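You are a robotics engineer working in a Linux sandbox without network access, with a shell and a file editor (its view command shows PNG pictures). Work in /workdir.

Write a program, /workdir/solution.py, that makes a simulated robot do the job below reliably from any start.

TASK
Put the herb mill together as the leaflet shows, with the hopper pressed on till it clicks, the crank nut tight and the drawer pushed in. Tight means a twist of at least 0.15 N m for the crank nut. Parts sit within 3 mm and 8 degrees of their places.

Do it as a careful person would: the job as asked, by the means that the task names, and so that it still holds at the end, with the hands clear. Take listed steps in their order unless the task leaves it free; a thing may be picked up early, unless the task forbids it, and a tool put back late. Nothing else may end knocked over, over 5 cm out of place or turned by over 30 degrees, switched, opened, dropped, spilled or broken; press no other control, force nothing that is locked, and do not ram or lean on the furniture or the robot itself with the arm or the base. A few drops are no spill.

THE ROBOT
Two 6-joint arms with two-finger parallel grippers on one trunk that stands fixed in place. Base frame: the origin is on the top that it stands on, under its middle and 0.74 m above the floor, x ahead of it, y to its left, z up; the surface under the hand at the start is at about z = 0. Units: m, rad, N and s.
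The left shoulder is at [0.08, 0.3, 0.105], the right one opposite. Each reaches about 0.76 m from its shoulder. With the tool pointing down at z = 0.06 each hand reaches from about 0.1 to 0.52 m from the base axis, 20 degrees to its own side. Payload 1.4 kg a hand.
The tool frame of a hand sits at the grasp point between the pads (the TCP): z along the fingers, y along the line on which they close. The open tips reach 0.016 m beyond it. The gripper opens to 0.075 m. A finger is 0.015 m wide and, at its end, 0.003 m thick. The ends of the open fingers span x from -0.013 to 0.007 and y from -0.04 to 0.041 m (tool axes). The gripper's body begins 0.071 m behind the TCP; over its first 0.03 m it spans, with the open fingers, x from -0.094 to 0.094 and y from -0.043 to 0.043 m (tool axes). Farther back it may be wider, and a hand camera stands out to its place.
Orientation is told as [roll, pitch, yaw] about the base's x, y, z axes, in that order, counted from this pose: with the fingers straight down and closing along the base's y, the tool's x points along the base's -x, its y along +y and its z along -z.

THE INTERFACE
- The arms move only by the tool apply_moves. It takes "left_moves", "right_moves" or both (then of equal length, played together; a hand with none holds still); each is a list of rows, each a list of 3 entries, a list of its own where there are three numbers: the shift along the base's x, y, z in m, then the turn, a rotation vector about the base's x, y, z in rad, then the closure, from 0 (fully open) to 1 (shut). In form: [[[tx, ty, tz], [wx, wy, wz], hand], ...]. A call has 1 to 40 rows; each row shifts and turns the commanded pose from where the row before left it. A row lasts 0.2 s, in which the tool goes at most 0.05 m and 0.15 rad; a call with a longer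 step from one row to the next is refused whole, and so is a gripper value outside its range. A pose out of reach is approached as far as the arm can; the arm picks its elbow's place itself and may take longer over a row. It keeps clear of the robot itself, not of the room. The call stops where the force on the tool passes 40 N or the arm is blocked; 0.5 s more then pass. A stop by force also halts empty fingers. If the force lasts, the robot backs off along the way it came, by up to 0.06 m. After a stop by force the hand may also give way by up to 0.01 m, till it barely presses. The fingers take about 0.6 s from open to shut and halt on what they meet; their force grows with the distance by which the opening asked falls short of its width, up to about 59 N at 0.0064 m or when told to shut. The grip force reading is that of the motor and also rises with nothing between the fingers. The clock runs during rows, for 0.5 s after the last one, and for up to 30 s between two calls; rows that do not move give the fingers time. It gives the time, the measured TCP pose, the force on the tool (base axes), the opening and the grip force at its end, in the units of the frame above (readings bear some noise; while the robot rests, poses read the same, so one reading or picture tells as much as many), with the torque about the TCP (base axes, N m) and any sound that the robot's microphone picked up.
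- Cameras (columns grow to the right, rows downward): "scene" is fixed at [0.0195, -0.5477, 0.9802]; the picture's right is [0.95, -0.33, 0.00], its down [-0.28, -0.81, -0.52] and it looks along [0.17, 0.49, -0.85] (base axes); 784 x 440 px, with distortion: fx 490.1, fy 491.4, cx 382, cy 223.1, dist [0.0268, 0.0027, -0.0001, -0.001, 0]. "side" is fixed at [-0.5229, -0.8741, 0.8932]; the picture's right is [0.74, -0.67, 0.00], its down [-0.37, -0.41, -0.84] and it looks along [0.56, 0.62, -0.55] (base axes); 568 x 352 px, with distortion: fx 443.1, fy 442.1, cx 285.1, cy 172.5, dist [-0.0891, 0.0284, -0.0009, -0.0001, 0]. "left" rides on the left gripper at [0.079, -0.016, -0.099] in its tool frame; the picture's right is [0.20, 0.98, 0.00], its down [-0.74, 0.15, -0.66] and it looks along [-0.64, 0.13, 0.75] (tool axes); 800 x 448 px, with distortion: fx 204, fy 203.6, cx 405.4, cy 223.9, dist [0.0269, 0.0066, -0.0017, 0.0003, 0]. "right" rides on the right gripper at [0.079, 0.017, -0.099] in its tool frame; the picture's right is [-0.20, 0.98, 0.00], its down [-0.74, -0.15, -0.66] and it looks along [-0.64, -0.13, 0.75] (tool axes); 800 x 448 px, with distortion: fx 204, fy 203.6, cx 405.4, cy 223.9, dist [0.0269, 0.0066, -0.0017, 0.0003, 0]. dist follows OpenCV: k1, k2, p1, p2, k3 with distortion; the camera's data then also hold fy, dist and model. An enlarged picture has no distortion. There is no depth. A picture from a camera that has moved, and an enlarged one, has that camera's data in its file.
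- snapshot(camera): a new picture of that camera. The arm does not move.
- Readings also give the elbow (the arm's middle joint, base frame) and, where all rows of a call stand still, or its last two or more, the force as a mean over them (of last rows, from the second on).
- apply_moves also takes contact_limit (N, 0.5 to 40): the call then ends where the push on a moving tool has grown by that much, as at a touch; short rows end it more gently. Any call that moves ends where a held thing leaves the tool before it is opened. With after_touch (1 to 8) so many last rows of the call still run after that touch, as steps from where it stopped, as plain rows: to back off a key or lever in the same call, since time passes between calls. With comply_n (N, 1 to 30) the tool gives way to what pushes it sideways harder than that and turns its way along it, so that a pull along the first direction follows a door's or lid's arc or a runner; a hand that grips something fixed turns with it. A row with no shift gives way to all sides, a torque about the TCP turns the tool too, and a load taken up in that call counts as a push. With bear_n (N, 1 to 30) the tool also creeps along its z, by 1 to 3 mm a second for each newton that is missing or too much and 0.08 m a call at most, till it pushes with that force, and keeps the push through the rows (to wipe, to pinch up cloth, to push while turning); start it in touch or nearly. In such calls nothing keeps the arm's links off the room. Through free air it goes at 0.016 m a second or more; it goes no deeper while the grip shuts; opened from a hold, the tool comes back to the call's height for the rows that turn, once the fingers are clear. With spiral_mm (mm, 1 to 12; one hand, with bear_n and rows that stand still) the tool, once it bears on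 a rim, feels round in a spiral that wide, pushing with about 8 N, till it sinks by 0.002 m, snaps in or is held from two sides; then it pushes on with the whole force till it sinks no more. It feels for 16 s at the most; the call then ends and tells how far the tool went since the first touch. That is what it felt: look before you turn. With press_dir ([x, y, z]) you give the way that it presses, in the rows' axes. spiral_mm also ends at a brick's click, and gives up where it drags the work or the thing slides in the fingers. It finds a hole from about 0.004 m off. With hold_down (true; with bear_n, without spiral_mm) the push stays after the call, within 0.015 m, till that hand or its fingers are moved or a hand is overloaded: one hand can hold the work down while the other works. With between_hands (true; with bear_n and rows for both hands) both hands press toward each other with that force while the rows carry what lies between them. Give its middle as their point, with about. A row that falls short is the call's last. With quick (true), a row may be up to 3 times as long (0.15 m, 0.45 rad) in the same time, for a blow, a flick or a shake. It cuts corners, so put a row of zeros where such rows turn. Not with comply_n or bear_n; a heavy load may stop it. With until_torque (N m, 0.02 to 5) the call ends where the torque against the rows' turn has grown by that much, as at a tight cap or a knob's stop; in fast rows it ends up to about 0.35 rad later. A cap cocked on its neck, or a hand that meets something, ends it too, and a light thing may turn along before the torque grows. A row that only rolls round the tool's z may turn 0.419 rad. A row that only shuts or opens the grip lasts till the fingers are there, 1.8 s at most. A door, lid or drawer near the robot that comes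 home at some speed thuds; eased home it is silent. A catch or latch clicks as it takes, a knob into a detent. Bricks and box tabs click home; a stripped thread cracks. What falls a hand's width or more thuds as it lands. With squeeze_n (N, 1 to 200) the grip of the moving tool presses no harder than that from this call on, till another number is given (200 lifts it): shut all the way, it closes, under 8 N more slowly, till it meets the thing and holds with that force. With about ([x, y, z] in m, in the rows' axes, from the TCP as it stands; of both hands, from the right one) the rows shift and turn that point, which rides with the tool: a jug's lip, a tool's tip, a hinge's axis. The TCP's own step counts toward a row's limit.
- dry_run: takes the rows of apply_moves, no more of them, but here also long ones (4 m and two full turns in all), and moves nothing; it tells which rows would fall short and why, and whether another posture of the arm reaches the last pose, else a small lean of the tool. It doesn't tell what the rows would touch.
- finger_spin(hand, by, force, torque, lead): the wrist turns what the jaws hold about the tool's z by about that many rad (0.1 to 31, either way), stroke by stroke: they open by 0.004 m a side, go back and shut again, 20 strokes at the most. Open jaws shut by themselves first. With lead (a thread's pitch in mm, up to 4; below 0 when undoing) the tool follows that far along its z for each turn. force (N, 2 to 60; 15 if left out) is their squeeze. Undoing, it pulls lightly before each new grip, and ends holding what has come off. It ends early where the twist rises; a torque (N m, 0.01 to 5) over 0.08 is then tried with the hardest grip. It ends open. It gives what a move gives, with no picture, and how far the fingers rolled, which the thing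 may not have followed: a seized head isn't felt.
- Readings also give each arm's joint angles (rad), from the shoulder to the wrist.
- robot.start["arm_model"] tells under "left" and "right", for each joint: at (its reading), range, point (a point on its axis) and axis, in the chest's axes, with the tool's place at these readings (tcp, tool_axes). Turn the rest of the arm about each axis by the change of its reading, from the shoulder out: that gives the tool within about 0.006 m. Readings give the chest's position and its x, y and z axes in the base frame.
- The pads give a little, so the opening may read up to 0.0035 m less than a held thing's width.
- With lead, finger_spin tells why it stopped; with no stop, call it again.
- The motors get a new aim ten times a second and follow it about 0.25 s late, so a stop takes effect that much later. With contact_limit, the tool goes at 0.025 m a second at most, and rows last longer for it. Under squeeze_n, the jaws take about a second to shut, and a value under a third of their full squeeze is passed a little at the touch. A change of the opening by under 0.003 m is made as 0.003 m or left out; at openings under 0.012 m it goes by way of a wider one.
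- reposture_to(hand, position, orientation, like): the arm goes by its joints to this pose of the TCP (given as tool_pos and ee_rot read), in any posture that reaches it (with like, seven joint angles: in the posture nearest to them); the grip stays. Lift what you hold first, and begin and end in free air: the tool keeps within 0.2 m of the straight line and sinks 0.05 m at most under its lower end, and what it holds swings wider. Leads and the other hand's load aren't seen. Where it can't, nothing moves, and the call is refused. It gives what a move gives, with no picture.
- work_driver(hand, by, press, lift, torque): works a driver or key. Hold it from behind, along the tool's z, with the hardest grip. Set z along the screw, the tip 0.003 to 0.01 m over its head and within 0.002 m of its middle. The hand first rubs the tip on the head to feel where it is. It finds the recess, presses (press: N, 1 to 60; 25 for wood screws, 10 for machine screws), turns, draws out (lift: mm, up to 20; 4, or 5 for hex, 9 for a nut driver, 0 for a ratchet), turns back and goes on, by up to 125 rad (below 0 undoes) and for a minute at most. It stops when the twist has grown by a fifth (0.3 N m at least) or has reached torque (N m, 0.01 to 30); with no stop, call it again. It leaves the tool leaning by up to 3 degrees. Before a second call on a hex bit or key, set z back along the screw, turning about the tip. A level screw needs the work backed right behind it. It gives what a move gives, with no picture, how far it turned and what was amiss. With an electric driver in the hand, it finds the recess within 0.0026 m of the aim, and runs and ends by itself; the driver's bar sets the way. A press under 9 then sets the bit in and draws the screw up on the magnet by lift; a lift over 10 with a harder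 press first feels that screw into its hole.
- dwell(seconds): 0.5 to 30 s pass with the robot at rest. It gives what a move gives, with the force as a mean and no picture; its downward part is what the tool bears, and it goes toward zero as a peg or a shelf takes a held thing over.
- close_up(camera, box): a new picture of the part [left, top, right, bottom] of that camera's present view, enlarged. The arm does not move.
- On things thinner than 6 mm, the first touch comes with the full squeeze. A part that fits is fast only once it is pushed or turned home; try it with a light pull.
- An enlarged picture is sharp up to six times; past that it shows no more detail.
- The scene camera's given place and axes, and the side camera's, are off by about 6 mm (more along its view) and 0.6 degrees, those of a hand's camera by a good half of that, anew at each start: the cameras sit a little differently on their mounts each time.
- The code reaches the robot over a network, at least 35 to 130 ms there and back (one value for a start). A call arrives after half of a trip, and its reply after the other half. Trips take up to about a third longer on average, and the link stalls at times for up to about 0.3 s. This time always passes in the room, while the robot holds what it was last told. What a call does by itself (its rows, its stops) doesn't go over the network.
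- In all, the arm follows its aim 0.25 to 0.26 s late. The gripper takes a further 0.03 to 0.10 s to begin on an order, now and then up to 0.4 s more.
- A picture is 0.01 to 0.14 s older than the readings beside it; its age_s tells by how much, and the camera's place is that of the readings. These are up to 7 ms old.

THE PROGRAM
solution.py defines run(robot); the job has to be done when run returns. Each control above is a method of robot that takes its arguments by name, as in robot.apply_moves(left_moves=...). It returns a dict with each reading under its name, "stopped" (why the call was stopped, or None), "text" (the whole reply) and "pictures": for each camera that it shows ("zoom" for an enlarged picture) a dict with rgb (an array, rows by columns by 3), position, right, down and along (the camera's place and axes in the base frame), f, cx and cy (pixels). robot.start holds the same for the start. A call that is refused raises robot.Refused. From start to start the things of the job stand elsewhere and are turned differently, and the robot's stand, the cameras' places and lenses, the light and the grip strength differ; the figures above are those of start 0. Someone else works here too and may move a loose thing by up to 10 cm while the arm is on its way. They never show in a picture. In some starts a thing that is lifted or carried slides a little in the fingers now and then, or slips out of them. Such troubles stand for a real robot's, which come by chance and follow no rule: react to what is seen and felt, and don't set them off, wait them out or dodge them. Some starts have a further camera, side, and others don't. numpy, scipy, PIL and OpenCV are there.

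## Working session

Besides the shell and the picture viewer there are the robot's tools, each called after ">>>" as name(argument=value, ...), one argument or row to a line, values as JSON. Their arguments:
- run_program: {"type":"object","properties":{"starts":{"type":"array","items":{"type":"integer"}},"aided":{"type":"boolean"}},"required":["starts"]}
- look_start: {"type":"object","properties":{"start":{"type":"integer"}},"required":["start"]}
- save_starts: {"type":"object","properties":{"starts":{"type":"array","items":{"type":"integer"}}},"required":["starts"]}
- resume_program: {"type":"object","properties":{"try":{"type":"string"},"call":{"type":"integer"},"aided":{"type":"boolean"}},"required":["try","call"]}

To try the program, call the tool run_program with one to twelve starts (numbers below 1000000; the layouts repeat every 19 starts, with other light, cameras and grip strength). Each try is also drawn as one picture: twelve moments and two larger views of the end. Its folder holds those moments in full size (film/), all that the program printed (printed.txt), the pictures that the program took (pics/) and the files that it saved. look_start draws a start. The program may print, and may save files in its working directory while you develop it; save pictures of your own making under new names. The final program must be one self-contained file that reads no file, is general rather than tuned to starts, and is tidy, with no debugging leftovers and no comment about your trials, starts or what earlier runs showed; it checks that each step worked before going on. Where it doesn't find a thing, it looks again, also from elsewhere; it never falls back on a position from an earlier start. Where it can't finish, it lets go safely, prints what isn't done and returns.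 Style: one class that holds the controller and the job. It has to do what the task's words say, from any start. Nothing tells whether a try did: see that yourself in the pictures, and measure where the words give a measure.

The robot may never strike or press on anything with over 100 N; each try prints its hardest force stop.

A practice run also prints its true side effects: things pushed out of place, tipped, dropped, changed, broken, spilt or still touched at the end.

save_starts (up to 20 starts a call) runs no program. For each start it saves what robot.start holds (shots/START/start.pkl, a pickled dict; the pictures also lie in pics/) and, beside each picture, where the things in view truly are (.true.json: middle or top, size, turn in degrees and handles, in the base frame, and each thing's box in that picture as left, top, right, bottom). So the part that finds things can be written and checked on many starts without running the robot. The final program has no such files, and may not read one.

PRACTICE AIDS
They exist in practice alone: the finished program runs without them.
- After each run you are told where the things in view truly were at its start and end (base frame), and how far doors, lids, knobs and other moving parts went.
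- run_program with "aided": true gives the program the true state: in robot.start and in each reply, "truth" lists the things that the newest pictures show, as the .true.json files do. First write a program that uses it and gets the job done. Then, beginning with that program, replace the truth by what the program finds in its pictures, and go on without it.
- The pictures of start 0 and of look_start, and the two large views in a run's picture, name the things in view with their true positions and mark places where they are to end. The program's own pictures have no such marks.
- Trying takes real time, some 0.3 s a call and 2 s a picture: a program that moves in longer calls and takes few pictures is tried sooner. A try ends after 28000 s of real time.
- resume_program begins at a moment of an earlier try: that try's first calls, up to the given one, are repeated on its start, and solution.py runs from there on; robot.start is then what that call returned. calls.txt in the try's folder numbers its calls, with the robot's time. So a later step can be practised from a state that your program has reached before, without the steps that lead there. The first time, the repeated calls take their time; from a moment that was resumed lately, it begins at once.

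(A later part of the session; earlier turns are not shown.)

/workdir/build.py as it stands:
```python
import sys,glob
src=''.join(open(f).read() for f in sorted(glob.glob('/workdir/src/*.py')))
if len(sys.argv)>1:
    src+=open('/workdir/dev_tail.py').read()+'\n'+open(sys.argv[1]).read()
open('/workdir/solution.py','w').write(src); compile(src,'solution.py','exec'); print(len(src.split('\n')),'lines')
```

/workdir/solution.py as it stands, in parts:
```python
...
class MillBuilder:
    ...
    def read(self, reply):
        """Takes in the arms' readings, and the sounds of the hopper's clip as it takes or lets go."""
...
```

```bash
cd /workdir; cat src/a_geometry.py src/b_shapes.py
```

```text
"""Puts the herb mill together with two soft, imprecise arms.

Every thing is a small model whose edges are matched in the hand cameras' pictures. One Kalman filter
turns those matches into the things' poses and into a calibration of both arms. Each part is then picked,
lined up over its seat under the eyes of both cameras, let down and checked, in the leaflet's order.

Poses are 4 x 4 matrices, and a twist is a shift and a rotation vector about a pose's own origin.
Most helpers take stacks of either. Units are metres and radians.
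"""
import re
from contextlib import suppress
from functools import partial
from itertools import islice
from types import SimpleNamespace as Record

import cv2
import numpy as np
from numpy.linalg import norm
from scipy.linalg import block_diag
from scipy.spatial.distance import cdist
from scipy.spatial.transform import Rotation

PI = np.pi
X, Y, Z = 0, 1, 2
UP = np.array([0., 0., 1.])


# ---------------------------------------------------------------- poses

def shift(*where):
    """A translation, given as one vector or as x, y and z."""
    p = np.asarray(where[0], float) if len(where) == 1 else np.stack(np.broadcast_arrays(*where), -1)
    pose = np.tile(np.eye(4), p.shape[:-1] + (1, 1))
    pose[..., :3, 3] = p
    return pose


def turn(axis, angle):
    """A rotation about the X, Y or Z axis."""
    pose = np.tile(np.eye(4), np.shape(angle) + (1, 1))
    i, j = (axis + 1) % 3, (axis + 2) % 3
    pose[..., i, i] = pose[..., j, j] = np.cos(angle)
    pose[..., j, i] = np.sin(angle)
    pose[..., i, j] = -np.sin(angle)
    return pose


def inverse(pose):
    back = pose.copy()
    back[..., :3, :3] = pose[..., :3, :3].swapaxes(-1, -2)
    back[..., :3, 3:] = -back[..., :3, :3] @ pose[..., :3, 3:]
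    return back


def moved(pose, points):
    points = np.asarray(points, float)
    origin = pose[..., :3, 3] if points.ndim == 1 else pose[..., None, :3, 3]
    return points @ pose[..., :3, :3].swapaxes(-1, -2) + origin


def nudged(pose, twist):
    twist = np.asarray(twist, float)
    out = shift(pose[..., :3, 3] + twist[..., :3])
    spin = Rotation.from_rotvec(twist[..., 3:].reshape(-1, 3)).as_matrix()
    out[..., :3, :3] = spin.reshape(twist.shape[:-1] + (3, 3)) @ pose[..., :3, :3]
    return out


def swivelled(pose, point, angle):
    """The pose turned about the vertical through a point."""
    return shift(point) @ turn(Z, angle) @ shift(-point) @ pose


def twist_between(a, b):
    """The twist that nudges pose a into pose b."""
    spin = b[..., :3, :3] @ a[..., :3, :3].swapaxes(-1, -2)
    angles = Rotation.from_matrix(spin.reshape(-1, 3, 3)).as_rotvec().reshape(spin.shape[:-1])
    return np.concatenate([b[..., :3, 3] - a[..., :3, 3], angles], -1)


def lever(arm):
    """The matrix that carries a twist over to a point that lies further on by the vector arm."""
    matrix = np.eye(6)
    matrix[:3, 3:] = np.cross(arm, np.eye(3))
    return matrix


def unit(v):
    return v / (norm(v, axis=-1, keepdims=True) + 1e-12)


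def spread(*deviations):
    return np.diag(np.square(deviations))


def pose_from(position, axes):
    pose = shift(position)
    pose[:3, :3] = Rotation.from_matrix(axes).as_matrix()
    return pose


def heading(pose):
    return np.arctan2(pose[..., 1, 0], pose[..., 0, 0])


def wrapped(angle, period=2 * PI):
    return (angle + period / 2) % period - period / 2


def every(*choices):
    """All combinations of the choices, one flat array for each."""
    return [grid.ravel() for grid in np.meshgrid(*choices, indexing="ij")]


def best_of(ratings, poses):
    """The best rating along the first axis, and the pose that has it."""
    return ratings.max(0), poses[ratings.argmax(0), np.arange(ratings.shape[1])]


def thinned(count, most):
    return np.linspace(0, count - 1, min(count, most)).astype(int)


# ---------------------------------------------------------------- the arm

SIDES = ("left", "right")
OTHER = {"left": "right", "right": "left"}
FEET = {"left": shift(.06, .3, 0), "right": shift(.06, -.3, 0)}
SHOULDER = np.array([.02, 0, .1052])
UPPER_ARM, FOREARM, ELBOW_CRANK, WRIST = .264, .245, .06, .0739
WRIST_TO_TCP = np.array([.044, 0, .1664])
JOINT_AXES = (Z, Y, Y, Y, X, Z)
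JOINT_RANGE = np.array([[-2.5, -1.536, .5, -1.536, -1.536, -2.06], [2.5, 2.06, 3.054, 1.536, 1.536, 2.06]])
FINGERS_DOWN = turn(Y, PI)
FULL_GAP = .075
LAG, LOAD_LAG = np.array([.007, .019, .015, .015, .014, .013]), np.array([0, .07, .06, 0, 0, 0])
BACKLASH = np.array([-.003, -.001, -.001, -.002, -.004, -.0035])
DRIFT = .004
STIFFNESS = np.array([80, 80, 80, 10, 10, 10])


def arm_frames(joints):
    """The frames of the six joints and of the tool, from the arm's foot."""
    links = ([0, 0, 0], SHOULDER, [0, 0, UPPER_ARM], [-ELBOW_CRANK, 0, FOREARM], [0, 0, WRIST], [0, 0, 0])
    frames = [np.eye(4)]
    for i, link in enumerate(links):
        frames.append(frames[-1] @ shift(link) @ turn(JOINT_AXES[i], joints[..., i]))
    return frames[1:] + [frames[-1] @ shift(WRIST_TO_TCP)]


def arm_joints(tool):
    """The joints for a tool pose. Out of reach, the elbow comes out below its range."""
    wrist = moved(tool, -WRIST_TO_TCP)
    swing = np.arctan2(wrist[..., Y], wrist[..., X])
    axes = turn(Z, -swing) @ tool
    pitch = np.arctan2(axes[..., X, Z], axes[..., Z, Z]) % (2 * PI)
    out = np.hypot(wrist[..., X], wrist[..., Y]) - SHOULDER[X] - WRIST * np.sin(pitch)
    up = wrist[..., Z] - SHOULDER[Z] - WRIST * np.cos(pitch)
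    fore = np.hypot(FOREARM, ELBOW_CRANK)
    cosine = (out ** 2 + up ** 2 - UPPER_ARM ** 2 - fore ** 2) / (2 * UPPER_ARM * fore)
    bend = np.arccos(np.clip(cosine, -1, 1))
    shoulder = np.arctan2(out, up) - np.arctan2(fore * np.sin(bend), UPPER_ARM + fore * np.cos(bend))
    elbow = bend + np.arctan2(ELBOW_CRANK, FOREARM)
    return np.stack([swing, shoulder, elbow, pitch - shoulder - elbow, -np.arcsin(np.clip(axes[..., Y, Z], -1, 1)),
                     np.arctan2(axes[..., Y, X], axes[..., Y, Y])], -1)


def joint_room(joints):
    return np.minimum(joints - JOINT_RANGE[0], JOINT_RANGE[1] - joints).min(-1)


def joint_twists(frames):
    """The tool's twist for a turn of each joint, as columns."""
    axes = np.array([frame[:3, axis] for frame, axis in zip(frames, JOINT_AXES)])
    arms = np.array([frames[-1][:3, 3] - frame[:3, 3] for frame in frames[:6]])
    return np.vstack([np.cross(axes, arms).T, axes.T])


def effort(joints, force):
    """How far beyond its joints an arm has to aim to press with a force, without turning the hand."""
    return joint_twists(arm_frames(joints))[:3].T @ force / STIFFNESS


def overhang(joints):
    """How far the hand hangs out beyond each joint, about its mean; the links sag in proportion."""
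    pitch = np.cumsum(joints[..., 1:4], -1)
    links = np.sin(pitch) * [UPPER_ARM, FOREARM, .15] - [.08, .22, .04]
    out = np.zeros(joints.shape)
    out[..., 1:4] = np.cumsum(links[..., ::-1], -1)[..., ::-1]
    return out


def rows_between(a, b, pace):
    """Twists that take the tool from joints a to joints b, each within that share of a row's limits."""
    def steps(count):
        poses = arm_frames(np.linspace(a, b, count + 1))[-1]
        return twist_between(poses[:-1], poses[1:])

    rough = steps(6)
    longest = max(norm(rough[:, :3], axis=1).max() / .05, norm(rough[:, 3:], axis=1).max() / .15)
    return steps(int(6 * longest / pace) + 1)

# ---------------------------------------------------------------- shapes

# Paints, each a range of redness, log(r / g), and of blueness, log(r b / g / g).
ANY, GREEN, GREY, BOARD, WOOD, RED, BRASS = range(7)
PAINTS = np.array([[-99, 99, -99, 99], [-.9, -.13, -1.2, -.15], [-.13, .13, -.2, .2], [.08, .3, -.32, -.05],
                   [.24, .8, -.47, .05], [.4, 99, .15, 99], [-.13, 1.2, -99, -.48]], np.float32)
FINGER_COLOUR, TABLE_COLOUR = np.array([1.01, 1, .96]), np.array([.75, 1, .82])


def solid(faces=(), paint=ANY, points=(), tangents=(), cones=(), boxes=(), lathes=()):
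    """A shape: painted triangles, points along its edges, cones that give outlines, and bodies to keep off."""
    faces = np.reshape(faces, (-1, 3, 3))
    return Record(faces=faces, paints=np.broadcast_to(paint, len(faces)).astype(int),
                  points=np.reshape(points, (-1, 3)), tangents=np.reshape(tangents, (-1, 3)),
                  cones=list(cones), boxes=list(boxes), lathes=list(lathes))


def joined(*shapes):
    stack = {key: np.concatenate([vars(s)[key] for s in shapes]) for key in ("faces", "paints", "points", "tangents")}
    lists = {key: [item for s in shapes for item in vars(s)[key]] for key in ("cones", "boxes", "lathes")}
    return Record(**stack, **lists)


def placed(pose, shape):
    return solid(moved(pose, shape.faces.reshape(-1, 3)), shape.paints, moved(pose, shape.points),
                 shape.tangents @ pose[:3, :3].T,
                 *[[(pose @ own, size) for own, size in items] for items in (shape.cones, shape.boxes, shape.lathes)])


def wire(corners, step):
    """Visible edges along a chain of corners."""
    corners = np.array(corners, float)
    pieces = []
    for a, b in zip(corners, corners[1:]):
        n = max(1, round(norm(b - a) / step))
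        pieces.append(solid(points=a + np.outer((np.arange(n) + .5) / n, b - a), tangents=np.tile(unit(b - a), (n, 1))))
    return joined(*pieces)


def loft(loops, paint):
    """The skin over a stack of four-cornered loops."""
    loops = np.array(loops, float)
    quads = [loops[0], loops[-1]] + [np.array([a[i - 1], a[i], b[i], b[i - 1]])
                                     for a, b in zip(loops, loops[1:]) for i in range(4)]
    return solid([quad[[0, i, i + 1]] for quad in quads for i in (1, 2)], paint)


def block(low, high, paint, step=None):
    """A box; with a step, its twelve edges are visible."""
    (x0, y0, z0), (x1, y1, z1) = low, high
    loops = [[(x0, y0, z), (x1, y0, z), (x1, y1, z), (x0, y1, z)] for z in (z0, z1)]
    edges = [wire(chain, step) for chain in [loop + loop[:1] for loop in loops] + list(zip(*loops))] if step else []
    return joined(loft(loops, paint), *edges, solid(boxes=[(shift(np.add(low, high) / 2), np.subtract(high, low) / 2)]))


def lathe(profile, paint, step, smooth=(), arc=(0, 2 * PI)):
    """A turned body from (radius, height) corners, with one paint or one for each stretch between them.

    Every corner makes a visible circle, but for those listed as smooth.
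    """
    profile = np.array(profile, float)
    span = arc[1] - arc[0]
    around = np.linspace(*arc, int((14 + 450 * profile[:, 0].max()) * span / 2 / PI) + 2)

    def circle(radius, height, angles):
        return np.c_[radius * np.cos(angles), radius * np.sin(angles), np.full(len(angles), height)]

    pieces = [solid(lathes=[(np.eye(4), profile)])]
    for i, (radius, height) in enumerate(profile):
        if radius > 0 and i not in smooth:
            n = max(12, int(radius * span / step))
            angles = arc[0] + (np.arange(n) + .5) / n * span
            pieces.append(solid(points=circle(radius, height, angles), tangents=circle(1, 0, angles + PI / 2)))
    for low, high, colour in zip(profile, profile[1:], np.broadcast_to(paint, len(profile) - 1)):
        p, q = circle(*low, around), circle(*high, around)
        faces = [np.stack(corners, 1) for corners, radius in (((p[:-1], p[1:], q[1:]), low[0]),
                                                              ((p[:-1], q[:-1], q[1:]), high[0])) if radius > 0]
        count = round((high[1] - low[1]) / step)
        pieces.append(solid(np.concatenate(faces), colour, cones=[(np.eye(4), (*low, *high, count))] * int(count > 0)))
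        if span < 2 * PI:
            pieces += [wire([p[end], q[end]], step) for end in (0, -1)]
    return joined(*pieces)


def distance_to(shape, points):
    """The distance of points from the shape's surface; inside a box it is negative."""
    nearest, columns = np.full(len(points), np.inf), np.vstack([points.T, np.ones(len(points))])
    for pose, half in shape.boxes:
        beyond = np.abs(inverse(pose)[:3] @ columns) - half[:, None]
        nearest = np.minimum(nearest, norm(np.maximum(beyond, 0), axis=0) + np.minimum(beyond.max(0), 0))
    for pose, profile in shape.lathes:
        x, y, z = inverse(pose)[:3] @ columns
        r, z = np.sqrt(x * x + y * y) - profile[:-1, :1], z - profile[:-1, 1:]
        dr, dz = np.diff(profile, axis=0).T[..., None]
        along = np.clip((r * dr + z * dz) / (dr ** 2 + dz ** 2), 0, 1)
        nearest = np.minimum(nearest, np.sqrt(((r - along * dr) ** 2 + (z - along * dz) ** 2).min(0)))
    return nearest


def surface_points(shape, count):
    """Points spread over the shape by area, and their paints."""
    faces = shape.faces
    area = np.cumsum(norm(np.cross(faces[:, 1] - faces[:, 0], faces[:, 2] - faces[:, 0]), axis=1))
    chosen = np.searchsorted(area, (np.arange(count) + .5) / count * area[-1])
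    weights = np.random.default_rng(0).dirichlet([1, 1, 1], count)
    return (faces[chosen] * weights[..., None]).sum(1), shape.paints[chosen]


def outposts(shape, count):
    """A few points that span the shape, each as far as can be from those before."""
    points = np.vstack([shape.faces.reshape(-1, 3), surface_points(shape, 300)[0]])
    away, chosen = norm(points - points.mean(0), axis=1), []
    for _ in range(count):
        chosen.append(points[away.argmax()])
        away = np.minimum(away if len(chosen) > 1 else np.inf, norm(points - chosen[-1], axis=1))
    return np.array(chosen)


# A finger in sections: z, x of its sloping edge, and y of its inner and outer face beyond half the gap.
FINGER = np.array([[.013, -.006, 0, .0023], [-.015, -.032, 0, .0075], [-.033, -.05, .001, .015],
                   [-.051, -.07, .003, .023], [-.061, -.094, .004, .028], [-.073, -.094, .004, .028]])
FINGER_TIP, FINGER_BACK = FINGER[0, 0], .007
PALM = block([-.097, -.049, -.097], [.008, .049, -.073], ANY)


def finger_shapes(gap):
    fingers = []
    for side in (1, -1):
        loops = np.array([[(x, side * (gap / 2 + y), z) for x, y in
                           ((FINGER_BACK, outer), (FINGER_BACK, inner), (edge, inner), (edge, outer))]
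                          for z, edge, inner, outer in FINGER])
        chains = [loops[:4, 0], loops[:3, 2], loops[:3, 3], loops[0, :3]]
        fingers.append(joined(loft(loops, GREY), *[wire(chain, .0015) for chain in chains]))
    return fingers


def hand_balls(gap):
    """Balls (x, y, z, radius) in the tool frame that fill the hand."""
    balls = []
    for z in (.012, .008, .002, -.005, -.013, -.023, -.035, -.049, -.063):
        edge, inner, outer = (np.interp(-z, -FINGER[:, 0], FINGER[:, i]) for i in (1, 2, 3))
        radius = (outer - inner) / 2
        balls += [(x, side * (gap / 2 + inner + radius), z, radius) for side in (1, -1)
                  for x in np.linspace(edge + radius, FINGER_BACK - radius, 3 if z > -.015 else 4)]
    balls += [(x, y, -.085, .018) for x in (-.083, -.058, -.031, -.006) for y in (-.035, 0, .035)]
    balls += [(-.044, 0, -.11, .036), (-.044, 0, -.14, .036), (-.044, 0, -.175, .048)]
    balls += [(.085, 0, -.106, .033), (.05, 0, -.113, .018), (.015, 0, -.119, .016)]
    return np.array(balls)


def ball_faces(centres, radii):
    """Rough skins for balls."""
    corners = np.stack(every(*[(-1.25, 1.25)] * 3), -1)[:, :, None] * np.eye(3)
    return (centres[:, None, None] + radii[:, None, None, None] * corners).reshape(-1, 3, 3)


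# Balls that fill the links: the joint whose frame they are in, then x, y, z and radius.
LINK_BALLS = ([(1, 0, 0, z, .045) for z in (.15, .21, .264)]
              + [(2, -.05, 0, z, .045) for z in (.02, .09, .16)] + [(3, 0, 0, 0, .05)])


def plate_shape(step):
    return block([-.075, -.088, 0], [.075, .062, .012], GREY, step)


def base_shape():
    side, front, top, plate, door, roof, hole, step = .05, -.05, .058, .012, .036, .046, .018, .002
    collar = [(.031, top), (.031, .0688), (.0303, .0695), (.0255, .0695), (.0243, .0683), (.0243, top)]
    slot = .171
    outline = [[(-side, front, top), (side, front, top), (side, side, top), (-side, side, top), (-side, front, top),
                (-side, front, plate), (-door, front, plate), (-door, front, roof), (door, front, roof),
                (door, front, plate), (side, front, plate), (side, front, top)],
               [(side, front, plate), (side, side, plate), (side, side, top)],
               [(side, side, plate), (-side, side, plate), (-side, side, top)],
               [(-side, side, plate), (-side, front, plate)]]
    return joined(plate_shape(2 * step),
                  block([-side, front, roof], [side, -.025, top], WOOD), block([-side, .025, roof], [side, side, top], WOOD),
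                  block([-side, front, roof], [-.025, side, top], WOOD), block([.025, front, roof], [side, side, top], WOOD),
                  block([-side, front, plate], [-door, side, roof], WOOD), block([door, front, plate], [side, side, roof], WOOD),
                  block([-door, .04, plate], [door, side, roof], WOOD),
                  lathe(collar, GREY, step / 2, (1, 4), (slot, PI - slot)),
                  lathe(collar, GREY, step / 2, (1, 4), (PI + slot, 2 * PI - slot)),
                  lathe([(.037, top), (hole, top), (hole, roof)], WOOD, step / 2, (0,)),
                  lathe([(.008, roof), (.008, .054), (.0045, .054), (.0045, roof)], GREY, step / 2, (0, 3)),
                  *[wire(chain, step) for chain in outline])


def lugs_shape():
    lug = joined(block([.0235, -.0037, 0], [.03, .0037, .0096], ANY, .001), block([.0235, -.0037, .0096], [.03, .0037, .00961], GREY))
    return joined(lug, placed(turn(Z, PI), lug))


def ring_shape():
    wall = [(.0163, 0), (.0235, 0), (.0235, .024), (.0189, .024), (.0163, 0)]
    return joined(lathe(wall, [GREY, ANY, GREY, ANY], .001, (4,)), lugs_shape())


def shank_shape(step=None):
    return block([-.0034, -.0034, .0875], [.0034, .0034, .0987], ANY, step)


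def spindle_shape(shank_step=None):
    shaft = [(0, 0), (.004, 0), (.004, .012), (.015, .012), (.0077, .033), (.006, .033), (.006, .0875), (0, .0875)]
    thread = [(.003, .0987), (.003, .111), (.002, .113), (0, .113)]
    return joined(lathe(shaft, [ANY, ANY, ANY, ANY, GREY, ANY, GREY], .001), shank_shape(shank_step),
                  lathe(thread, GREY, .0007, (0, 1)))


HUB_HEIGHT = .038


def hopper_shape():
    wall = [(.0315, 0), (.0335, 0), (.0335, .026), (.045, .0512), (.045, .06), (.0416, .06), (.0416, .0512),
            (.0285, .022), (.0315, .015), (.0315, 0)]
    hub = [(.0132, HUB_HEIGHT), (.0132, .0467), (.009, .0467), (.009, HUB_HEIGHT)]
    return joined(lathe(wall, RED, .002, (2, 3, 6, 7, 8, 9)), lathe(hub, RED, .0012, (0, 3)))


def bush_shape(paint=BRASS):
    wall = [(.0062, 0), (.0083, 0), (.0083, .0075), (.0115, .0075), (.0115, .0187), (.0062, .0187), (.0062, 0)]
    return lathe(wall, [paint] * 5 + [ANY], .0007, (6,))


def lid_shape():
    disc = [(.0065, 0), (.0405, 0), (.0405, .0055), (.045, .0055), (.045, .008), (.013, .011), (.013, .021),
            (.0066, .021), (.0065, 0)]
    return lathe(disc, [RED] * 5 + [GREY, GREY, ANY], .0015, (2, 8))


def crank_shape():
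    half, top, hole = .011, .012, .0037
    square = [(hole, hole), (-hole, hole), (-hole, -hole), (hole, -hole), (hole, hole)]
    knob = [(.0068, .0047), (.0114, .016), (.0114, .0305), (.0077, .0343), (0, .0343)]
    return joined(block([-half, -half, 0], [half, half, top], GREY, .0012),
                  *[wire([(x, y, z) for x, y in square], .0006) for z in (0, top)],
                  block([half, -.007, 0], [.085, .007, .0047], GREY, .002),
                  placed(shift(.0755, 0, 0), lathe(knob, WOOD, .0012, (1, 2, 3))))


def nut_shape():
    wall = [(.0032, 0), (.0085, 0), (.0085, .004), (.0132, .004), (.0132, .0133), (.0032, .0133), (.0032, 0)]
    return lathe(wall, [BRASS] * 5 + [ANY], .0007, (6,))


def drawer_shape():
    side, top, back, front, wall, step = .0352, .032, .0565, -.0308, .004, .002
    edges = []
    for x, y, heights in ((side, back, (0, top)), (side - wall, back - wall, (wall, top))):
        edges += [[(-x, front, z), (-x, y, z), (x, y, z), (x, front, z)] for z in heights]
        edges += [[(corner, y, z) for z in heights] for corner in (x, -x)]
    knob = lathe([(.0067, .0387), (.0067, .0447), (.0102, .0447), (.0102, .0567), (0, .0567)], BRASS, step / 2)
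    return joined(block([-side, front, 0], [wall - side, back, top], WOOD), block([side - wall, front, 0], [side, back, top], WOOD),
                  block([-side, back - wall, 0], [side, back, top], WOOD), block([-side, front, 0], [side, back, wall], WOOD),
                  block([-.042, -.0387, 0], [.042, front, .0373], WOOD, step),
                  placed(shift(0, 0, .0188) @ turn(X, PI / 2), knob), *[wire(chain, step) for chain in edges])


BARE_TABLE = np.transpose(every(np.arange(.06, .15, .01), np.arange(-.2, .21, .01), [0]))
BOARD_HALF, BOARD_OFFSET, BOARD_TOP = np.array([.165, .15]), .29, .008
# The left board's holder, the leaflet, the walls and the tub, about the point between the boards.
SURROUNDINGS = joined(block([.068, .188, 0], [.112, .232, .018], ANY),
                      placed(shift(.169, 0, .001) @ turn(Y, .52), block([0, -.21, 0], [.2, .21, .3], ANY)),
                      block([.37, -1, 0], [1, 1, 1], ANY), block([-1, .57, 0], [1, 1, 1], ANY),
                      block([-.22, -.95, 0], [.15, -.64, .07], ANY))
# The camera's pole, and the room to keep free over the arms' foot plates and round their shoulders.
STAND = joined(block([-.045, -.045, 0], [.045, .045, 1], ANY),
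               *[placed(foot, block([-.04, -.103, 0], [.04, .103, .05], ANY)) for foot in FEET.values()],
               solid(lathes=[(foot, np.array([(.06, 0), (.06, .14), (0, .17)])) for foot in FEET.values()]))


def board_shape(offset):
    x, y = BOARD_HALF
    rim = [(x, y, BOARD_TOP), (-x, y, BOARD_TOP), (-x, -y, BOARD_TOP), (x, -y, BOARD_TOP), (x, y, BOARD_TOP)]
    return placed(shift(0, offset, 0), joined(block([-x, -y, 0], [x, y, BOARD_TOP], BOARD), wire(rim, .006)))


BENCH = joined(board_shape(BOARD_OFFSET), board_shape(-BOARD_OFFSET), SURROUNDINGS)
BOARD_RIMS = BENCH.points.reshape(2, -1, 3)


def ground_height(points):
    """The height of the bench under points that are given in its frame."""
    return BOARD_TOP * ((np.abs(points[..., X]) < BOARD_HALF[X])
                        & (np.abs(np.abs(points[..., Y]) - BOARD_OFFSET) < BOARD_HALF[Y]))
```

```bash
cd /workdir; cat src/c_vision.py src/d_search.py
```

```text
# ---------------------------------------------------------------- pictures

def make_view(picture, gains=1):
    rgb = np.asarray(picture["rgb"])
    pose = pose_from(picture["position"], np.transpose([picture[key] for key in ("right", "down", "along")]))
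    return Record(rgb=rgb, gains=gains, image=np.sqrt((rgb + 4.) * gains).astype(np.float32) * 16, layers={},
                  pose=pose, size=np.array(rgb.shape[1::-1]), centre=np.array([picture["cx"], picture["cy"]]),
                  focal=np.array([picture["f"], picture.get("fy", picture["f"])]), dist=picture.get("dist"))


def through_lens(view, local):
    """Pixels of points in the camera's frame."""
    depth = np.maximum(local[..., Z], 1e-3)
    x, y = local[..., X] / depth, local[..., Y] / depth
    if view.dist is not None:
        k1, k2, p1, p2, k3 = view.dist
        r2 = x * x + y * y
        capped = np.minimum(r2, 6)
        gain = 1 + capped * (k1 + capped * (k2 + capped * k3)) + 2 * (p1 * y + p2 * x)
        x, y = x * gain + p2 * r2, y * gain + p1 * r2
    return np.stack([x * view.focal[0] + view.centre[0], y * view.focal[1] + view.centre[1]], -1)


def pixels(view, points):
    return through_lens(view, moved(inverse(view.pose), points))


def in_picture(view, uv, margin=3):
    return ((uv > margin) & (uv < view.size - 1 - margin)).all(-1)


def sample(image, uv):
    uv = np.clip(uv, -9, 9999).astype(np.float32)
    return cv2.remap(image, uv[..., 0], uv[..., 1], cv2.INTER_LINEAR, borderMode=cv2.BORDER_REPLICATE)


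def balanced(picture, points, colour):
    """A view without the camera's colour cast, judged by points of which most have the given colour."""
    view = make_view(picture)
    uv = pixels(view, points)
    ratios = colour / sample(blurred(view, 2.5), uv[None, in_picture(view, uv)])[0] ** 2
    return make_view(picture, np.clip(np.median(ratios / ratios[:, 1:2], 0), .7, 1.4))


def blurred(view, sigma):
    if sigma not in view.layers:
        view.layers[sigma] = cv2.GaussianBlur(view.image, (0, 0), sigma)
    return view.layers[sigma]


def likeness(colours, paint):
    """How well colours fit a paint, from 0 to 1."""
    red, green, blue = np.moveaxis(2 * np.log(colours), -1, 0)
    redness, blueness, limits = red - green, red + blue - 2 * green, PAINTS[paint]
    within = np.minimum(np.minimum(redness - limits[..., 0], limits[..., 1] - redness),
                        np.minimum(blueness - limits[..., 2], limits[..., 3] - blueness))
    return np.clip(.5 + within / .08, 0, 1)


def evidence(view, level):
    """Where edges of eight directions and each paint lie near, at 2 ** level pixels to the cell."""
    if ("cells", level) not in view.layers:
        if level == 1:
            image = cv2.resize(blurred(view, .7), None, fx=.5, fy=.5, interpolation=cv2.INTER_AREA)
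            gx, gy = (cv2.Sobel(image, -1, *order) / 4 for order in ((1, 0), (0, 1)))
            xx, yy, xy = (gx * gx).sum(2), (gy * gy).sum(2), (gx * gy).sum(2)
            strength = np.clip((np.sqrt(np.hypot(xx - yy, 2 * xy)) - 4) / 14, 0, 1)
            doubled = np.arctan2(2 * xy, xx - yy)
            cells = [strength * np.clip(np.cos(doubled - i * np.float32(PI / 4)) * 2.5 - 1.3, 0, 1) for i in range(8)]
            cells += [likeness(image, paint) for paint in range(len(PAINTS))]
        else:
            evidence(view, level - 1)
            cells = [np.ascontiguousarray(cv2.dilate(cell, np.ones((2, 2)), anchor=(0, 0))[::2, ::2])
                     for cell in view.layers["cells", level - 1]]
        view.layers["cells", level] = cells
    if ("near", level) not in view.layers:
        view.layers["near", level] = np.array([
            (cv2.blur(cv2.dilate(cell, np.ones((3, 3))), (3, 3)) * 2 + cv2.GaussianBlur(cell, (3, 3), 0)) / 2.6
            for cell in view.layers["cells", level]])
    return view.layers["near", level]


def cast(eye, targets, faces):
    """For the ray through each target, the first face it meets and how near: 1 at the target, 0 for none."""
    a, b, c = (faces - eye).astype(np.float32).swapaxes(0, 1)
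    planes = np.cross(b, c), np.cross(c, a), np.cross(a, b)
    volume = (planes[0] * a).sum(1, keepdims=True)
    volume[np.abs(volume) < 1e-13] = np.inf
    u, v, w = ((targets - eye).astype(np.float32) @ (plane / volume).T for plane in planes)
    nearness = (u + v + w) * (np.minimum(np.minimum(u, v), w) >= 0)
    first = nearness.argmax(1)
    return first, nearness[np.arange(len(first)), first]


def outline(shape, eye):
    """Points and tangents of the shape's edges and of its outline as seen from the eye."""
    points, tangents = [shape.points], [shape.tangents]
    for pose, (r0, z0, r1, z1, count) in shape.cones:
        x, y, z = moved(inverse(pose), eye)
        cosine = (r0 + (r1 - r0) * (z - z0) / (z1 - z0)) / (np.hypot(x, y) + 1e-9)
        for side in (1, -1) if abs(cosine) < .98 else ():
            angle = np.arctan2(y, x) + side * np.arccos(cosine)
            a, b = moved(pose, [(r * np.cos(angle), r * np.sin(angle), h) for r, h in ((r0, z0), (r1, z1))])
            points.append(a + np.outer((np.arange(count) + .5) / count, b - a))
            tangents.append(np.tile(unit(b - a), (count, 1)))
    return np.concatenate(points), np.concatenate(tangents)


def visible_marks(view, shape, pose, cover, most):
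    """The shape's edge points that the view should show past the cover, with the paints on their two sides."""
    eye = moved(inverse(pose), view.pose[:3, 3])
    points, tangents = outline(shape, eye)
    local = moved(inverse(view.pose) @ pose, points)
    keep = in_picture(view, through_lens(view, local)) & (local[:, Z] > .02)
    keep = np.flatnonzero(keep & (np.abs((unit(points - eye) * tangents).sum(1)) < .95))
    count, keep = len(keep), keep[thinned(len(keep), 2 * most)]
    if not count:
        return None
    points, tangents = points[keep], tangents[keep]
    away = norm(points - eye, axis=1)
    faces = np.concatenate([shape.faces, moved(inverse(pose), cover.reshape(-1, 3)).reshape(-1, 3, 3)])
    clear = cast(eye, points, faces)[1] * (1 - .0012 / away) < 1
    if clear.sum() < 12:
        return None
    points, tangents, away = points[clear], tangents[clear], away[clear]
    scale = view.focal[0] / np.median(local[keep, Z])
    aside = max(.0007, 2 / scale)
    across = unit(np.cross(tangents, points - eye)) * aside
    sides = []
    for side in (-1, 1):
        face, nearness = cast(eye, points + side * across, shape.faces)
        sides.append(np.where(nearness > .8, shape.paints[face], ANY))
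    return Record(points=points, tangents=tangents, sides=np.array(sides), scale=scale, aside=aside * scale,
                  count=count * clear.mean())


def projected_marks(view, marks, pose):
    """The marks' pixels and normals, and how far they move along these for a twist of the pose."""
    points = moved(pose, marks.points)
    uv, *stepped = pixels(view, points + np.vstack([np.zeros(3), np.eye(3) * 1e-6])[:, None])
    slopes = (np.stack(stepped, -1) - uv[..., None]) / 1e-6
    along = unit(np.einsum("nij,nj->ni", slopes, marks.tangents @ pose[:3, :3].T))
    normals = along[:, ::-1] * [1, -1]
    pull = np.einsum("ni,nij->nj", normals, slopes)
    return uv, normals, np.c_[pull, np.cross(points - pose[:3, 3], pull)]


def find_edges(view, marks, uv, normals, reach):
    """The offset along each normal to the likeliest edge within about reach pixels, and its quality."""
    step = max(.5, reach / 6)
    offsets = np.arange(-20, 21) * step
    image = blurred(view, .7 if step < 1 else 1.2 if step < 2.5 else 2.5)
    line = uv[:, None] + offsets[:, None] * normals[:, None]
    along = normals[:, None, ::-1] * [-1, 1] * np.clip(1.5 * step, 1.5, 4)
    profile = sum(sample(image, line + k * along) for k in (-1, 0, 1)) / 3
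    span = 2 if step < .8 else 1
    contrast = norm(np.roll(profile, -span, 1) - np.roll(profile, span, 1), axis=2)
    quality = contrast ** 2 / (contrast ** 2 + 81) * (.8 + .2 * contrast / (contrast[:, 3:-3].max(1, keepdims=True) + 1e-6))
    quality *= (contrast >= np.roll(contrast, 1, 1)) & (contrast > np.roll(contrast, -1, 1))
    aside = int(np.clip(round(marks.aside / step), 2, 8))
    for side, paints in zip((-1, 1), marks.sides):
        quality *= .35 + .65 * np.roll(likeness(profile, paints[:, None]), -side * aside, 1)
    best = (quality * np.exp(-.5 * (offsets / reach) ** 2))[:, 5:-5].argmax(1) + 5
    rows = np.arange(len(best))
    a, b, c = (contrast[rows, best + k] for k in (-1, 0, 1))
    fraction = np.clip(.5 * (a - c) / np.minimum(a - 2 * b + c, -1e-6), -.5, .5)
    return offsets[best] + step * fraction, quality[rows, best] * in_picture(view, uv)


def rough_poses(view, marks, pose, covariance, rng):
    """The few best poses of a coarse-to-fine random search within the covariance, and their blur in pixels."""
    _, normals, slopes = projected_marks(view, marks, pose)
    root = np.linalg.cholesky(covariance)
    _, widths, axes = np.linalg.svd(slopes @ root / np.sqrt(len(slopes)), full_matrices=False)
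    if widths[0] < 2:
        return [pose], 2 * widths[0]
    top = next(level for level in range(1, 7) if np.prod(np.maximum(1, 3 * widths / 2 ** level)) < 2500 or level == 6)
    few = thinned(len(normals), 70)
    direction = np.round(np.arctan2(normals[few, 1], normals[few, 0]) / PI * 8).astype(int) % 8
    channels = np.vstack([direction, 8 + marks.sides[:, few]])
    to_twist = (root @ axes.T * (widths > .5)).T

    def rate(guesses, level):
        cells = evidence(view, level)
        uv = through_lens(view, moved(inverse(view.pose) @ nudged(pose, guesses @ to_twist), marks.points[few]))
        column, row = (np.clip((uv[..., k] + .5) / 2 ** level, 0, cells.shape[2 - k] - 1).astype(int) for k in (0, 1))
        edge, left, right = (cells[channel, row, column] for channel in channels)
        return ((.2 + edge) * (.3 + left) * (.3 + right)).mean(-1) / 2 - .003 * (guesses ** 2).sum(-1)

    def distinct(guesses, rating, apart, count):
        chosen = []
        for _ in range(count):
            chosen.append(guesses[rating.argmax()])
            rating = np.where(norm((guesses - chosen[-1]) * widths, axis=1) < apart, -np.inf, rating)
            if rating.max() < rate(chosen[0][None], level)[0] * .7:
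                break
        return np.array(chosen)

    level = top
    guesses = rng.normal(size=(int(np.clip(3 * np.prod(np.maximum(1, 3 * widths / 2 ** top)), 200, 4000)), 6))
    guesses *= np.clip(widths / 2 ** top, .3, 1.2) * (widths > .5)
    guesses[0] = 0
    seeds = distinct(guesses, rate(guesses, top), 1.5 * 2 ** top, 10)
    for level in np.repeat(range(top, 0, -1), 2):
        steps = rng.normal(size=(len(seeds), 50, 6)) * np.minimum(.5, .45 * 2 ** level / (widths + 1e-9)) * (widths > .5)
        steps[:, 0] = 0
        rating = rate(seeds[:, None] + steps, level)
        seeds, rating = seeds + steps[np.arange(len(seeds)), rating.argmax(1)], rating.max(1)
    return nudged(pose, distinct(seeds, rating, 4, 3) @ to_twist), 5


def refine(view, marks, pose, prior, covariance, reaches):
    """Draws the marks onto the picture's edges, held by the prior pose and its covariance."""
    stiffness = np.linalg.inv(covariance)
    for reach in reaches:
        uv, normals, slopes = projected_marks(view, marks, pose)
        errors, quality = find_edges(view, marks, uv, normals, reach)
        weights = quality / (reach ** 2 + (1.5 * errors) ** 2) * min(1, 150 / len(errors))
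        information = slopes.T @ (slopes * weights[:, None])
        pull = slopes.T @ (weights * errors) + stiffness @ twist_between(pose, prior)
        pose = nudged(pose, np.linalg.solve(information + stiffness, pull))
    twist = twist_between(prior, pose)
    return Record(pose=pose, information=information, marks=marks, surprise=twist @ stiffness @ twist,
                  score=np.mean(quality * np.exp(-.5 * (errors / reaches[-1]) ** 2)))


def match(view, shape, pose, covariance, cover, rng):
    """The best fit of a shape near a pose, or None where the view doesn't show it.

    The fit's covariance is the given one, widened by what the model's own errors allow.
    """
    marks = visible_marks(view, shape, pose, cover, 160)
    if marks is None:
        return None
    points = moved(pose, marks.points)
    middle = points.mean(0)
    ray, vague = middle - view.pose[:3, 3], .00012 + .2 / marks.scale
    share = vague / np.sqrt(points.var(0).sum())
    carry = lever(pose[:3, 3] - middle)
    covariance = covariance + carry @ block_diag(np.eye(3) * vague ** 2 + np.outer(ray, ray) * share ** 2,
                                                 np.eye(3) * share ** 2) @ carry.T
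    fine = max(1, .00022 * marks.scale)
    starts, blur = rough_poses(view, marks, pose, covariance, rng)
    reaches = np.geomspace(max(blur, 2 * fine), 1.3 * fine, 4)
    fit = max((refine(view, marks, start, pose, covariance, reaches) for start in starts), key=merit)
    marks = visible_marks(view, shape, fit.pose, cover, 260)
    if marks is None:
        return None
    fit = refine(view, marks, fit.pose, pose, covariance, fine * np.array([2.5, 1.8, 1.3, 1, 1]))
    fit.covariance = covariance
    return fit


def merit(fit):
    return -1 if fit is None else fit.score - .003 * fit.surprise


def support(fit):
    """How much of the picture's edges a fit explains, less those that it claims in vain."""
    return -np.inf if fit is None else (merit(fit) - .2) * fit.marks.count


def heading_support(view, key, poses, cover):
    """How well the edges of a key, such as a lug or a square shank, show at each of the poses."""
    ratings = np.zeros(len(poses))
    for i, pose in enumerate(poses):
        if marks := visible_marks(view, key, pose, cover, 100):
            reach = max(1.5, .0004 * marks.scale)
            errors, quality = find_edges(view, marks, *projected_marks(view, marks, pose)[:2], reach)
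            ratings[i] = (np.mean(quality * np.exp(-.5 * (errors / reach) ** 2)) - .2) * marks.count
    return ratings

# ---------------------------------------------------------------- searching the bench

CELL, LAYER = .004, .008
AREA = np.meshgrid(np.arange(-68, 92) * CELL, np.arange(-136, 136) * CELL, indexing="ij")


def bench_guess(views):
    """Where the two boards lie, from their colour against the table's."""
    outer = np.array([(x, y) for x in (-1, -.5, 0, .5, 1) for y in (-1, -.5, 0, .5, 1) if 1 in (abs(x), abs(y))])
    probes = [np.vstack([outer * (BOARD_HALF + margin) + [0, side * BOARD_OFFSET] for side in (1, -1)])
              for margin in (-.02, .02)]
    x, y, yaw = every(np.arange(.28, .42, .01), np.arange(-.25, .4, .01), [-.05, 0, .05])
    poses = shift(x, y, 0) @ turn(Z, yaw)
    rating = np.zeros(len(poses))
    for view in views:
        board, green = (likeness(blurred(view, 1.2), paint) for paint in (BOARD, GREEN))
        for points, sign in zip(probes, (1, -1)):
            uv = pixels(view, moved(poses, np.c_[points, np.zeros(len(points))]))
            rating += sign * (sample(board - green, uv) * in_picture(view, uv)).sum(1)
    return poses[rating.argmax()]


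def blot(view, faces):
    """Marks where faces hide the bench in a view."""
    hidden = np.zeros(view.hidden.shape, np.uint8)
    for face in moved(inverse(view.pose), faces):
        ahead = [a + (b - a) * np.clip((.01 - a[Z]) / (b[Z] - a[Z] + 1e-9), 0, 1) if a[Z] < .01 else a
                 for a in face for b in face if b[Z] >= .01]
        if ahead:
            cv2.fillConvexPoly(hidden, cv2.convexHull(through_lens(view, np.array(ahead)).astype(np.int32)), 1)
    view.hidden = np.maximum(view.hidden, cv2.dilate(hidden, np.ones((7, 7))))


def colour_volume(views, bench, paints, height):
    """How like each paint the cells over the bench look in the views; for ANY, how rich in edges."""
    points = np.stack(np.broadcast_arrays(*AREA, np.arange(0, height + LAYER, LAYER)[:, None, None]), -1)
    points[..., Z] += ground_height(points)
    sums = {paint: np.zeros(points.shape[:3], np.float32) for paint in paints}
    weights = np.full(points.shape[:3], .3, np.float32)
    for view in views:
        eye, image = view.pose[:3, 3], blurred(view, .7)
        edges = norm(cv2.morphologyEx(image, cv2.MORPH_GRADIENT, np.ones((3, 3))), axis=2)
        for rim in pixels(view, moved(bench, BOARD_RIMS)):
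            cv2.polylines(edges, np.stack([rim[:-1], rim[1:]], 1)[in_picture(view, rim[1:])].astype(np.int32), False, 0, 7)
        maps = {paint: likeness(image, paint) for paint in paints} | {ANY: cv2.blur(np.clip(edges / 20 - .5, 0, 1), (3, 3))}
        for k, layer in enumerate(moved(bench, points)):
            uv, away = pixels(view, layer), norm(eye - layer, axis=-1)
            weight = np.float32((1 - sample(view.hidden, uv)) * in_picture(view, uv) * np.minimum(1, .0015 * view.focal[0] / away)
                                * np.clip(2 * (eye[Z] - layer[..., Z]) / away - .4, 0, 1))
            for paint in paints:
                sums[paint][k] += weight * sample(maps[paint], uv)
            weights[k] += weight
    return {paint: (sums[paint] / weights) ** 1.5 for paint in paints}


def colour_probes(shape):
    """Points on the shape with their paints and a positive weight, and points round it with a negative one."""
    points, paints = surface_points(shape, 300)
    eyes = [(0, 0, 9), (7, 0, 9), (-7, 0, 9), (0, 7, 9), (0, -7, 9)]
    seen = sum(cast(np.array(eye), points, shape.faces)[1] < 1.00005 for eye in eyes)
    keep = np.flatnonzero(seen >= 2)
    keep = keep[thinned(len(keep), 36)]
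    around = np.random.default_rng(0).uniform(points.min(0) - [.02, .02, 0], points.max(0) + [.02, .02, 0], (900, 3))
    gaps = cdist(around[:, :2], points[:, :2]).min(1)
    around = around[(gaps > .009) & (gaps < .018)][:36]
    nearest = keep[cdist(around, points[keep]).argmin(1)]
    weights = np.r_[np.full(len(keep), 1 / len(keep)), np.full(len(around), -.8 / len(around))]
    return np.vstack([points[keep], around]), np.r_[paints[keep], paints[nearest]], weights


def sweep(colours, shape):
    """For each cell of the bench, how well the shape fits the colours there at its best heading."""
    points, paints, weights = colour_probes(shape)
    rows, columns = AREA[0].shape
    pad = int(norm(points[:, :2], axis=1).max() / CELL) + 2
    padded = {paint: np.pad(volume, ((0, 1), (pad, pad), (pad, pad))) for paint, volume in colours.items()}
    best = np.full((rows, columns), -1.)
    for pose in turn(Z, np.arange(24) * PI / 12):
        cells = np.round(moved(pose, points) / [CELL, CELL, LAYER]).astype(int) + [pad, pad, 0]
        best = np.maximum(best, sum(np.float32(weight) * padded[paint][k, i:i + rows, j:j + columns]
                                    for (i, j, k), paint, weight in zip(cells, paints, weights)))
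    return best


def likely_places(views, bench, shapes, count):
    """The places on the bench where one of the shapes is likeliest to lie, best first."""
    height = max(shape.faces[..., Z].max() for shape in shapes)
    colours = colour_volume(views, bench, set(shapes[0].paints), height)
    rating, places = np.max([sweep(colours, shape) for shape in shapes], 0), []
    for _ in range(count):
        x, y = (axis.flat[rating.argmax()] for axis in AREA)
        places.append(moved(bench, [x, y, ground_height(np.array([x, y]))]))
        rating[np.hypot(AREA[0] - x, AREA[1] - y) < .03] = -np.inf
    return places


def looking_postures(rng):
    """A stock of arm postures to take pictures from."""
    joints = rng.uniform([-2, -1, .7, -.2, -.6, -1.8], [2, 1.1, 2.4, 1.1, .6, 1.8], (60000, 6))
    joints[:, 3] = PI - joints[:, 1:4].sum(1)
    joints = joints[joint_room(joints) > .12]
    tools = arm_frames(joints)[-1]
    wrists = moved(turn(Z, -joints[:, 0]) @ tools, -WRIST_TO_TCP)
    return joints[(tools[:, Z, 3] > .05) & (tools[:, Z, 3] < .36) & (norm(tools[:, :2, 3], axis=1) > .17)
                  & (wrists[:, X] > .08)]


def in_sight(cameras, points):
    """Which points each pose of a hand camera has in its picture, and not behind its own hand."""
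    x, y, z = np.moveaxis(moved(inverse(cameras), points), -1, 0)
    return (np.abs(x) < 1.5 * z) & (np.abs(y) < .95 * z) & ((y < -.2 * z) | (np.abs(x) > z))
```

```bash
cd /workdir; python3 build.py; python3 - <<'E'
import ast, re, collections
src=open('solution.py').read(); t=ast.parse(src)
loads=collections.Counter(n.id for n in ast.walk(t) if isinstance(n,ast.Name) and isinstance(n.ctx,ast.Load))
attrs=collections.Counter(n.attr for n in ast.walk(t) if isinstance(n,ast.Attribute) and isinstance(n.ctx,ast.Load))
for n in t.body:
    if isinstance(n,ast.Assign):
        for x in ast.walk(n.targets[0]):
            if isinstance(x,ast.Name) and not loads[x.id]: print('unused const',x.id)
    elif isinstance(n,ast.FunctionDef) and not loads[n.name]: print('unused def',n.name)
    elif isinstance(n,ast.ClassDef):
        for m in n.body:
            if isinstance(m,ast.FunctionDef) and not attrs[m.name]: print('unused method',m.name)
    elif isinstance(n,(ast.Import,ast.ImportFrom)):
        for a in n.names:
            if not loads[a.asname or a.name]: print('unused import',a.name)
for f in ast.walk(t):
    if isinstance(f,ast.FunctionDef):
        st={n.id for n in ast.walk(f) if isinstance(n,ast.Name) and isinstance(n.ctx,ast.Store)}|{a.arg for a in f.args.args}
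        ld={n.id for n in ast.walk(f) if isinstance(n,ast.Name) and isinstance(n.ctx,ast.Load)}
        u=st-ld-{'_','self'}
        if u: print('unused local',f.name,u)
sta={n.attr for n in ast.walk(t) if isinstance(n,ast.Attribute) and isinstance(n.ctx,ast.Store)}
kw={k.arg for n in ast.walk(t) if isinstance(n,ast.Call) and getattr(n.func,'id','')=='Record' for k in n.keywords if k.arg}
print('attrs never read',[a for a in sta|kw if not attrs[a]])
E
awk 'length>120{print FILENAME":"FNR": "length}' src/*.py | wc -l; awk 'length>120{print FILENAME":"FNR":"$0}' src/*.py
```

```text
2258 lines
unused method __init__
unused def run
attrs never read []
37
src/b_shapes.py:178:                  block([-side, front, roof], [side, -.025, top], WOOD), block([-side, .025, roof], [side, side, top], WOOD),
src/b_shapes.py:179:                  block([-side, front, roof], [-.025, side, top], WOOD), block([.025, front, roof], [side, side, top], WOOD),
src/b_shapes.py:180:                  block([-side, front, plate], [-door, side, roof], WOOD), block([door, front, plate], [side, side, roof], WOOD),
src/b_shapes.py:190:    lug = joined(block([.0235, -.0037, 0], [.03, .0037, .0096], ANY, .001), block([.0235, -.0037, .0096], [.03, .0037, .00961], GREY))
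src/b_shapes.py:253:    return joined(block([-side, front, 0], [wall - side, back, top], WOOD), block([side - wall, front, 0], [side, back, top], WOOD),
src/b_shapes.py:254:                  block([-side, back - wall, 0], [side, back, top], WOOD), block([-side, front, 0], [side, back, wall], WOOD),
src/c_vision.py:159:    quality = contrast ** 2 / (contrast ** 2 + 81) * (.8 + .2 * contrast / (contrast[:, 3:-3].max(1, keepdims=True) + 1e-6))
src/c_vision.py:206:        steps = rng.normal(size=(len(seeds), 50, 6)) * np.minimum(.5, .45 * 2 ** level / (widths + 1e-9)) * (widths > .5)
src/d_search.py:45:            cv2.polylines(edges, np.stack([rim[:-1], rim[1:]], 1)[in_picture(view, rim[1:])].astype(np.int32), False, 0, 7)
src/d_search.py:46:        maps = {paint: likeness(image, paint) for paint in paints} | {ANY: cv2.blur(np.clip(edges / 20 - .5, 0, 1), (3, 3))}
src/d_search.py:49:            weight = np.float32((1 - sample(view.hidden, uv)) * in_picture(view, uv) * np.minimum(1, .0015 * view.focal[0] / away)
src/e_parts.py:74:                              grips([(x, y, .024) for x in (-.0332, .0332) for y in (-.016, -.003, .03)], [90, 270], TILTS)]),
src/e_parts.py:96:        "ring": (lugs_shape(), lathe([(0, 0), (.0232, 0), (.0232, .024), (0, .024)], ANY, 1), turn(Z, np.arange(-39, 40) * .04)),
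src/e_parts.py:97:        "spindle": (shank_shape(.0005), lathe([(.003, .0987), (.003, .113)], ANY, 1), turn(Z, np.arange(-26, 27) * .03))}
src/f_state.py:28:                lens = balanced(picture, moved(self.pose(eye), surface_points(self.things[eye].shape, 400)[0]), FINGER_COLOUR)
src/f_state.py:33:            lens.mount = self.put(eye + " camera", lens.pose, spread(*[shift_error] * 3, *[turn_error] * 3), parent).pose
src/g_motion.py:71:        return self.send(side, np.vstack([rows_between(a, b, .35) for a, b in zip(aims, aims[1:])] + [np.zeros((2, 6))]))
src/g_motion.py:118:            local, wishes = np.vstack([local, np.c_[load, np.zeros(len(load))]]), np.r_[wishes, np.full(len(load), .008)]
src/g_motion.py:119:        centres = [moved(frames[-1], local[:, :3])] + [moved(frames[joint], [centre]) for joint, *centre, _ in LINK_BALLS]
src/g_motion.py:137:        between = cdist(centres[:, mine].reshape(-1, 3), theirs[:, few].reshape(-1, 3)) - np.tile(sizes[few], len(theirs))
src/g_motion.py:193:            twists = (self.rng.normal(size=(16, 6)) * [1, 1, .7, 5, 5, 5] + [0, 0, .7, 0, 0, 0]) * self.rng.uniform(.01, .06)
src/h_looking.py:15:        faces = np.concatenate([self.arm_faces(side, joints, eye) for side, joints in postures.items() if side not in ignored]
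src/h_looking.py:139:        self.put("bench", bench_guess(list(self.lenses.values())), spread(.025, .025, 1e-4, 1e-4, 1e-4, .05), shape=BENCH)
src/h_looking.py:168:            view.pose, view.hidden, view.layers = self.pose(eye + " camera"), np.zeros(view.rgb.shape[:2], np.float32), {}
src/h_looking.py:236:        if self.face(side, points, [name], across=view.pose[:3, 3]) and self.measure(view := self.framed(side, name), name):
src/h_looking.py:251:                    found = self.identify(place, [name] + [n for n in LOOKALIKES.get(name, []) if n not in self.known_things()])
src/i_handling.py:95:                             + [(self.pick_ratings(side, name, rest, part.grips[ratings > 0])[0] * ratings[ratings > 0]).max()
src/i_handling.py:100:                        best = offer(side, .5 * onward * laying * ratings[ratings > 0], tools[ratings > 0], [(rest, [drop])])
src/i_handling.py:186:        """Looks with both hands at a held part and its guide; returns how far it is aside of its way, and its height."""
src/i_handling.py:239:        self.face(OTHER[side], moved(poses, part.hull).reshape(-1, 3), [name, *self.fitted], distance=.17, elevation=.45,
src/i_handling.py:289:        """Presses on the hopper's hub, or on the lid over it, with the fingertips astride the spindle, till it clicks."""
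src/i_handling.py:347:        ratings = self.rate_paths(side, paths, obstacles, 0) * self.rate_paths(side, paths[1:], [(out, part.shape)], 0, 0) ** .3
src/i_handling.py:354:        choices = {side: self.rate_drawer_pushes(side, self.pose("base"), self.obstacles("drawer"), height) for side in SIDES}
src/j_nut.py:100:        """Winds the crank to where a hand can hold it, screws the nut down, and leaves the crank as the leaflet shows."""
src/j_nut.py:112:        """Where the spindle leans in its bearings, so that the nut stands off the hopper's middle, rights it by the nut."""
src/k_job.py:65:                self.search(bench[cdist(bench, [self.pose(name)[:3, 3] * [1, 1, 0] for name in missing]).min(1) < .15], 3)
src/k_job.py:130:                  "drawer": [("push the drawer in", self.push_drawer), ("set the spindle upright", self.set_upright), keep_pressed]}
```

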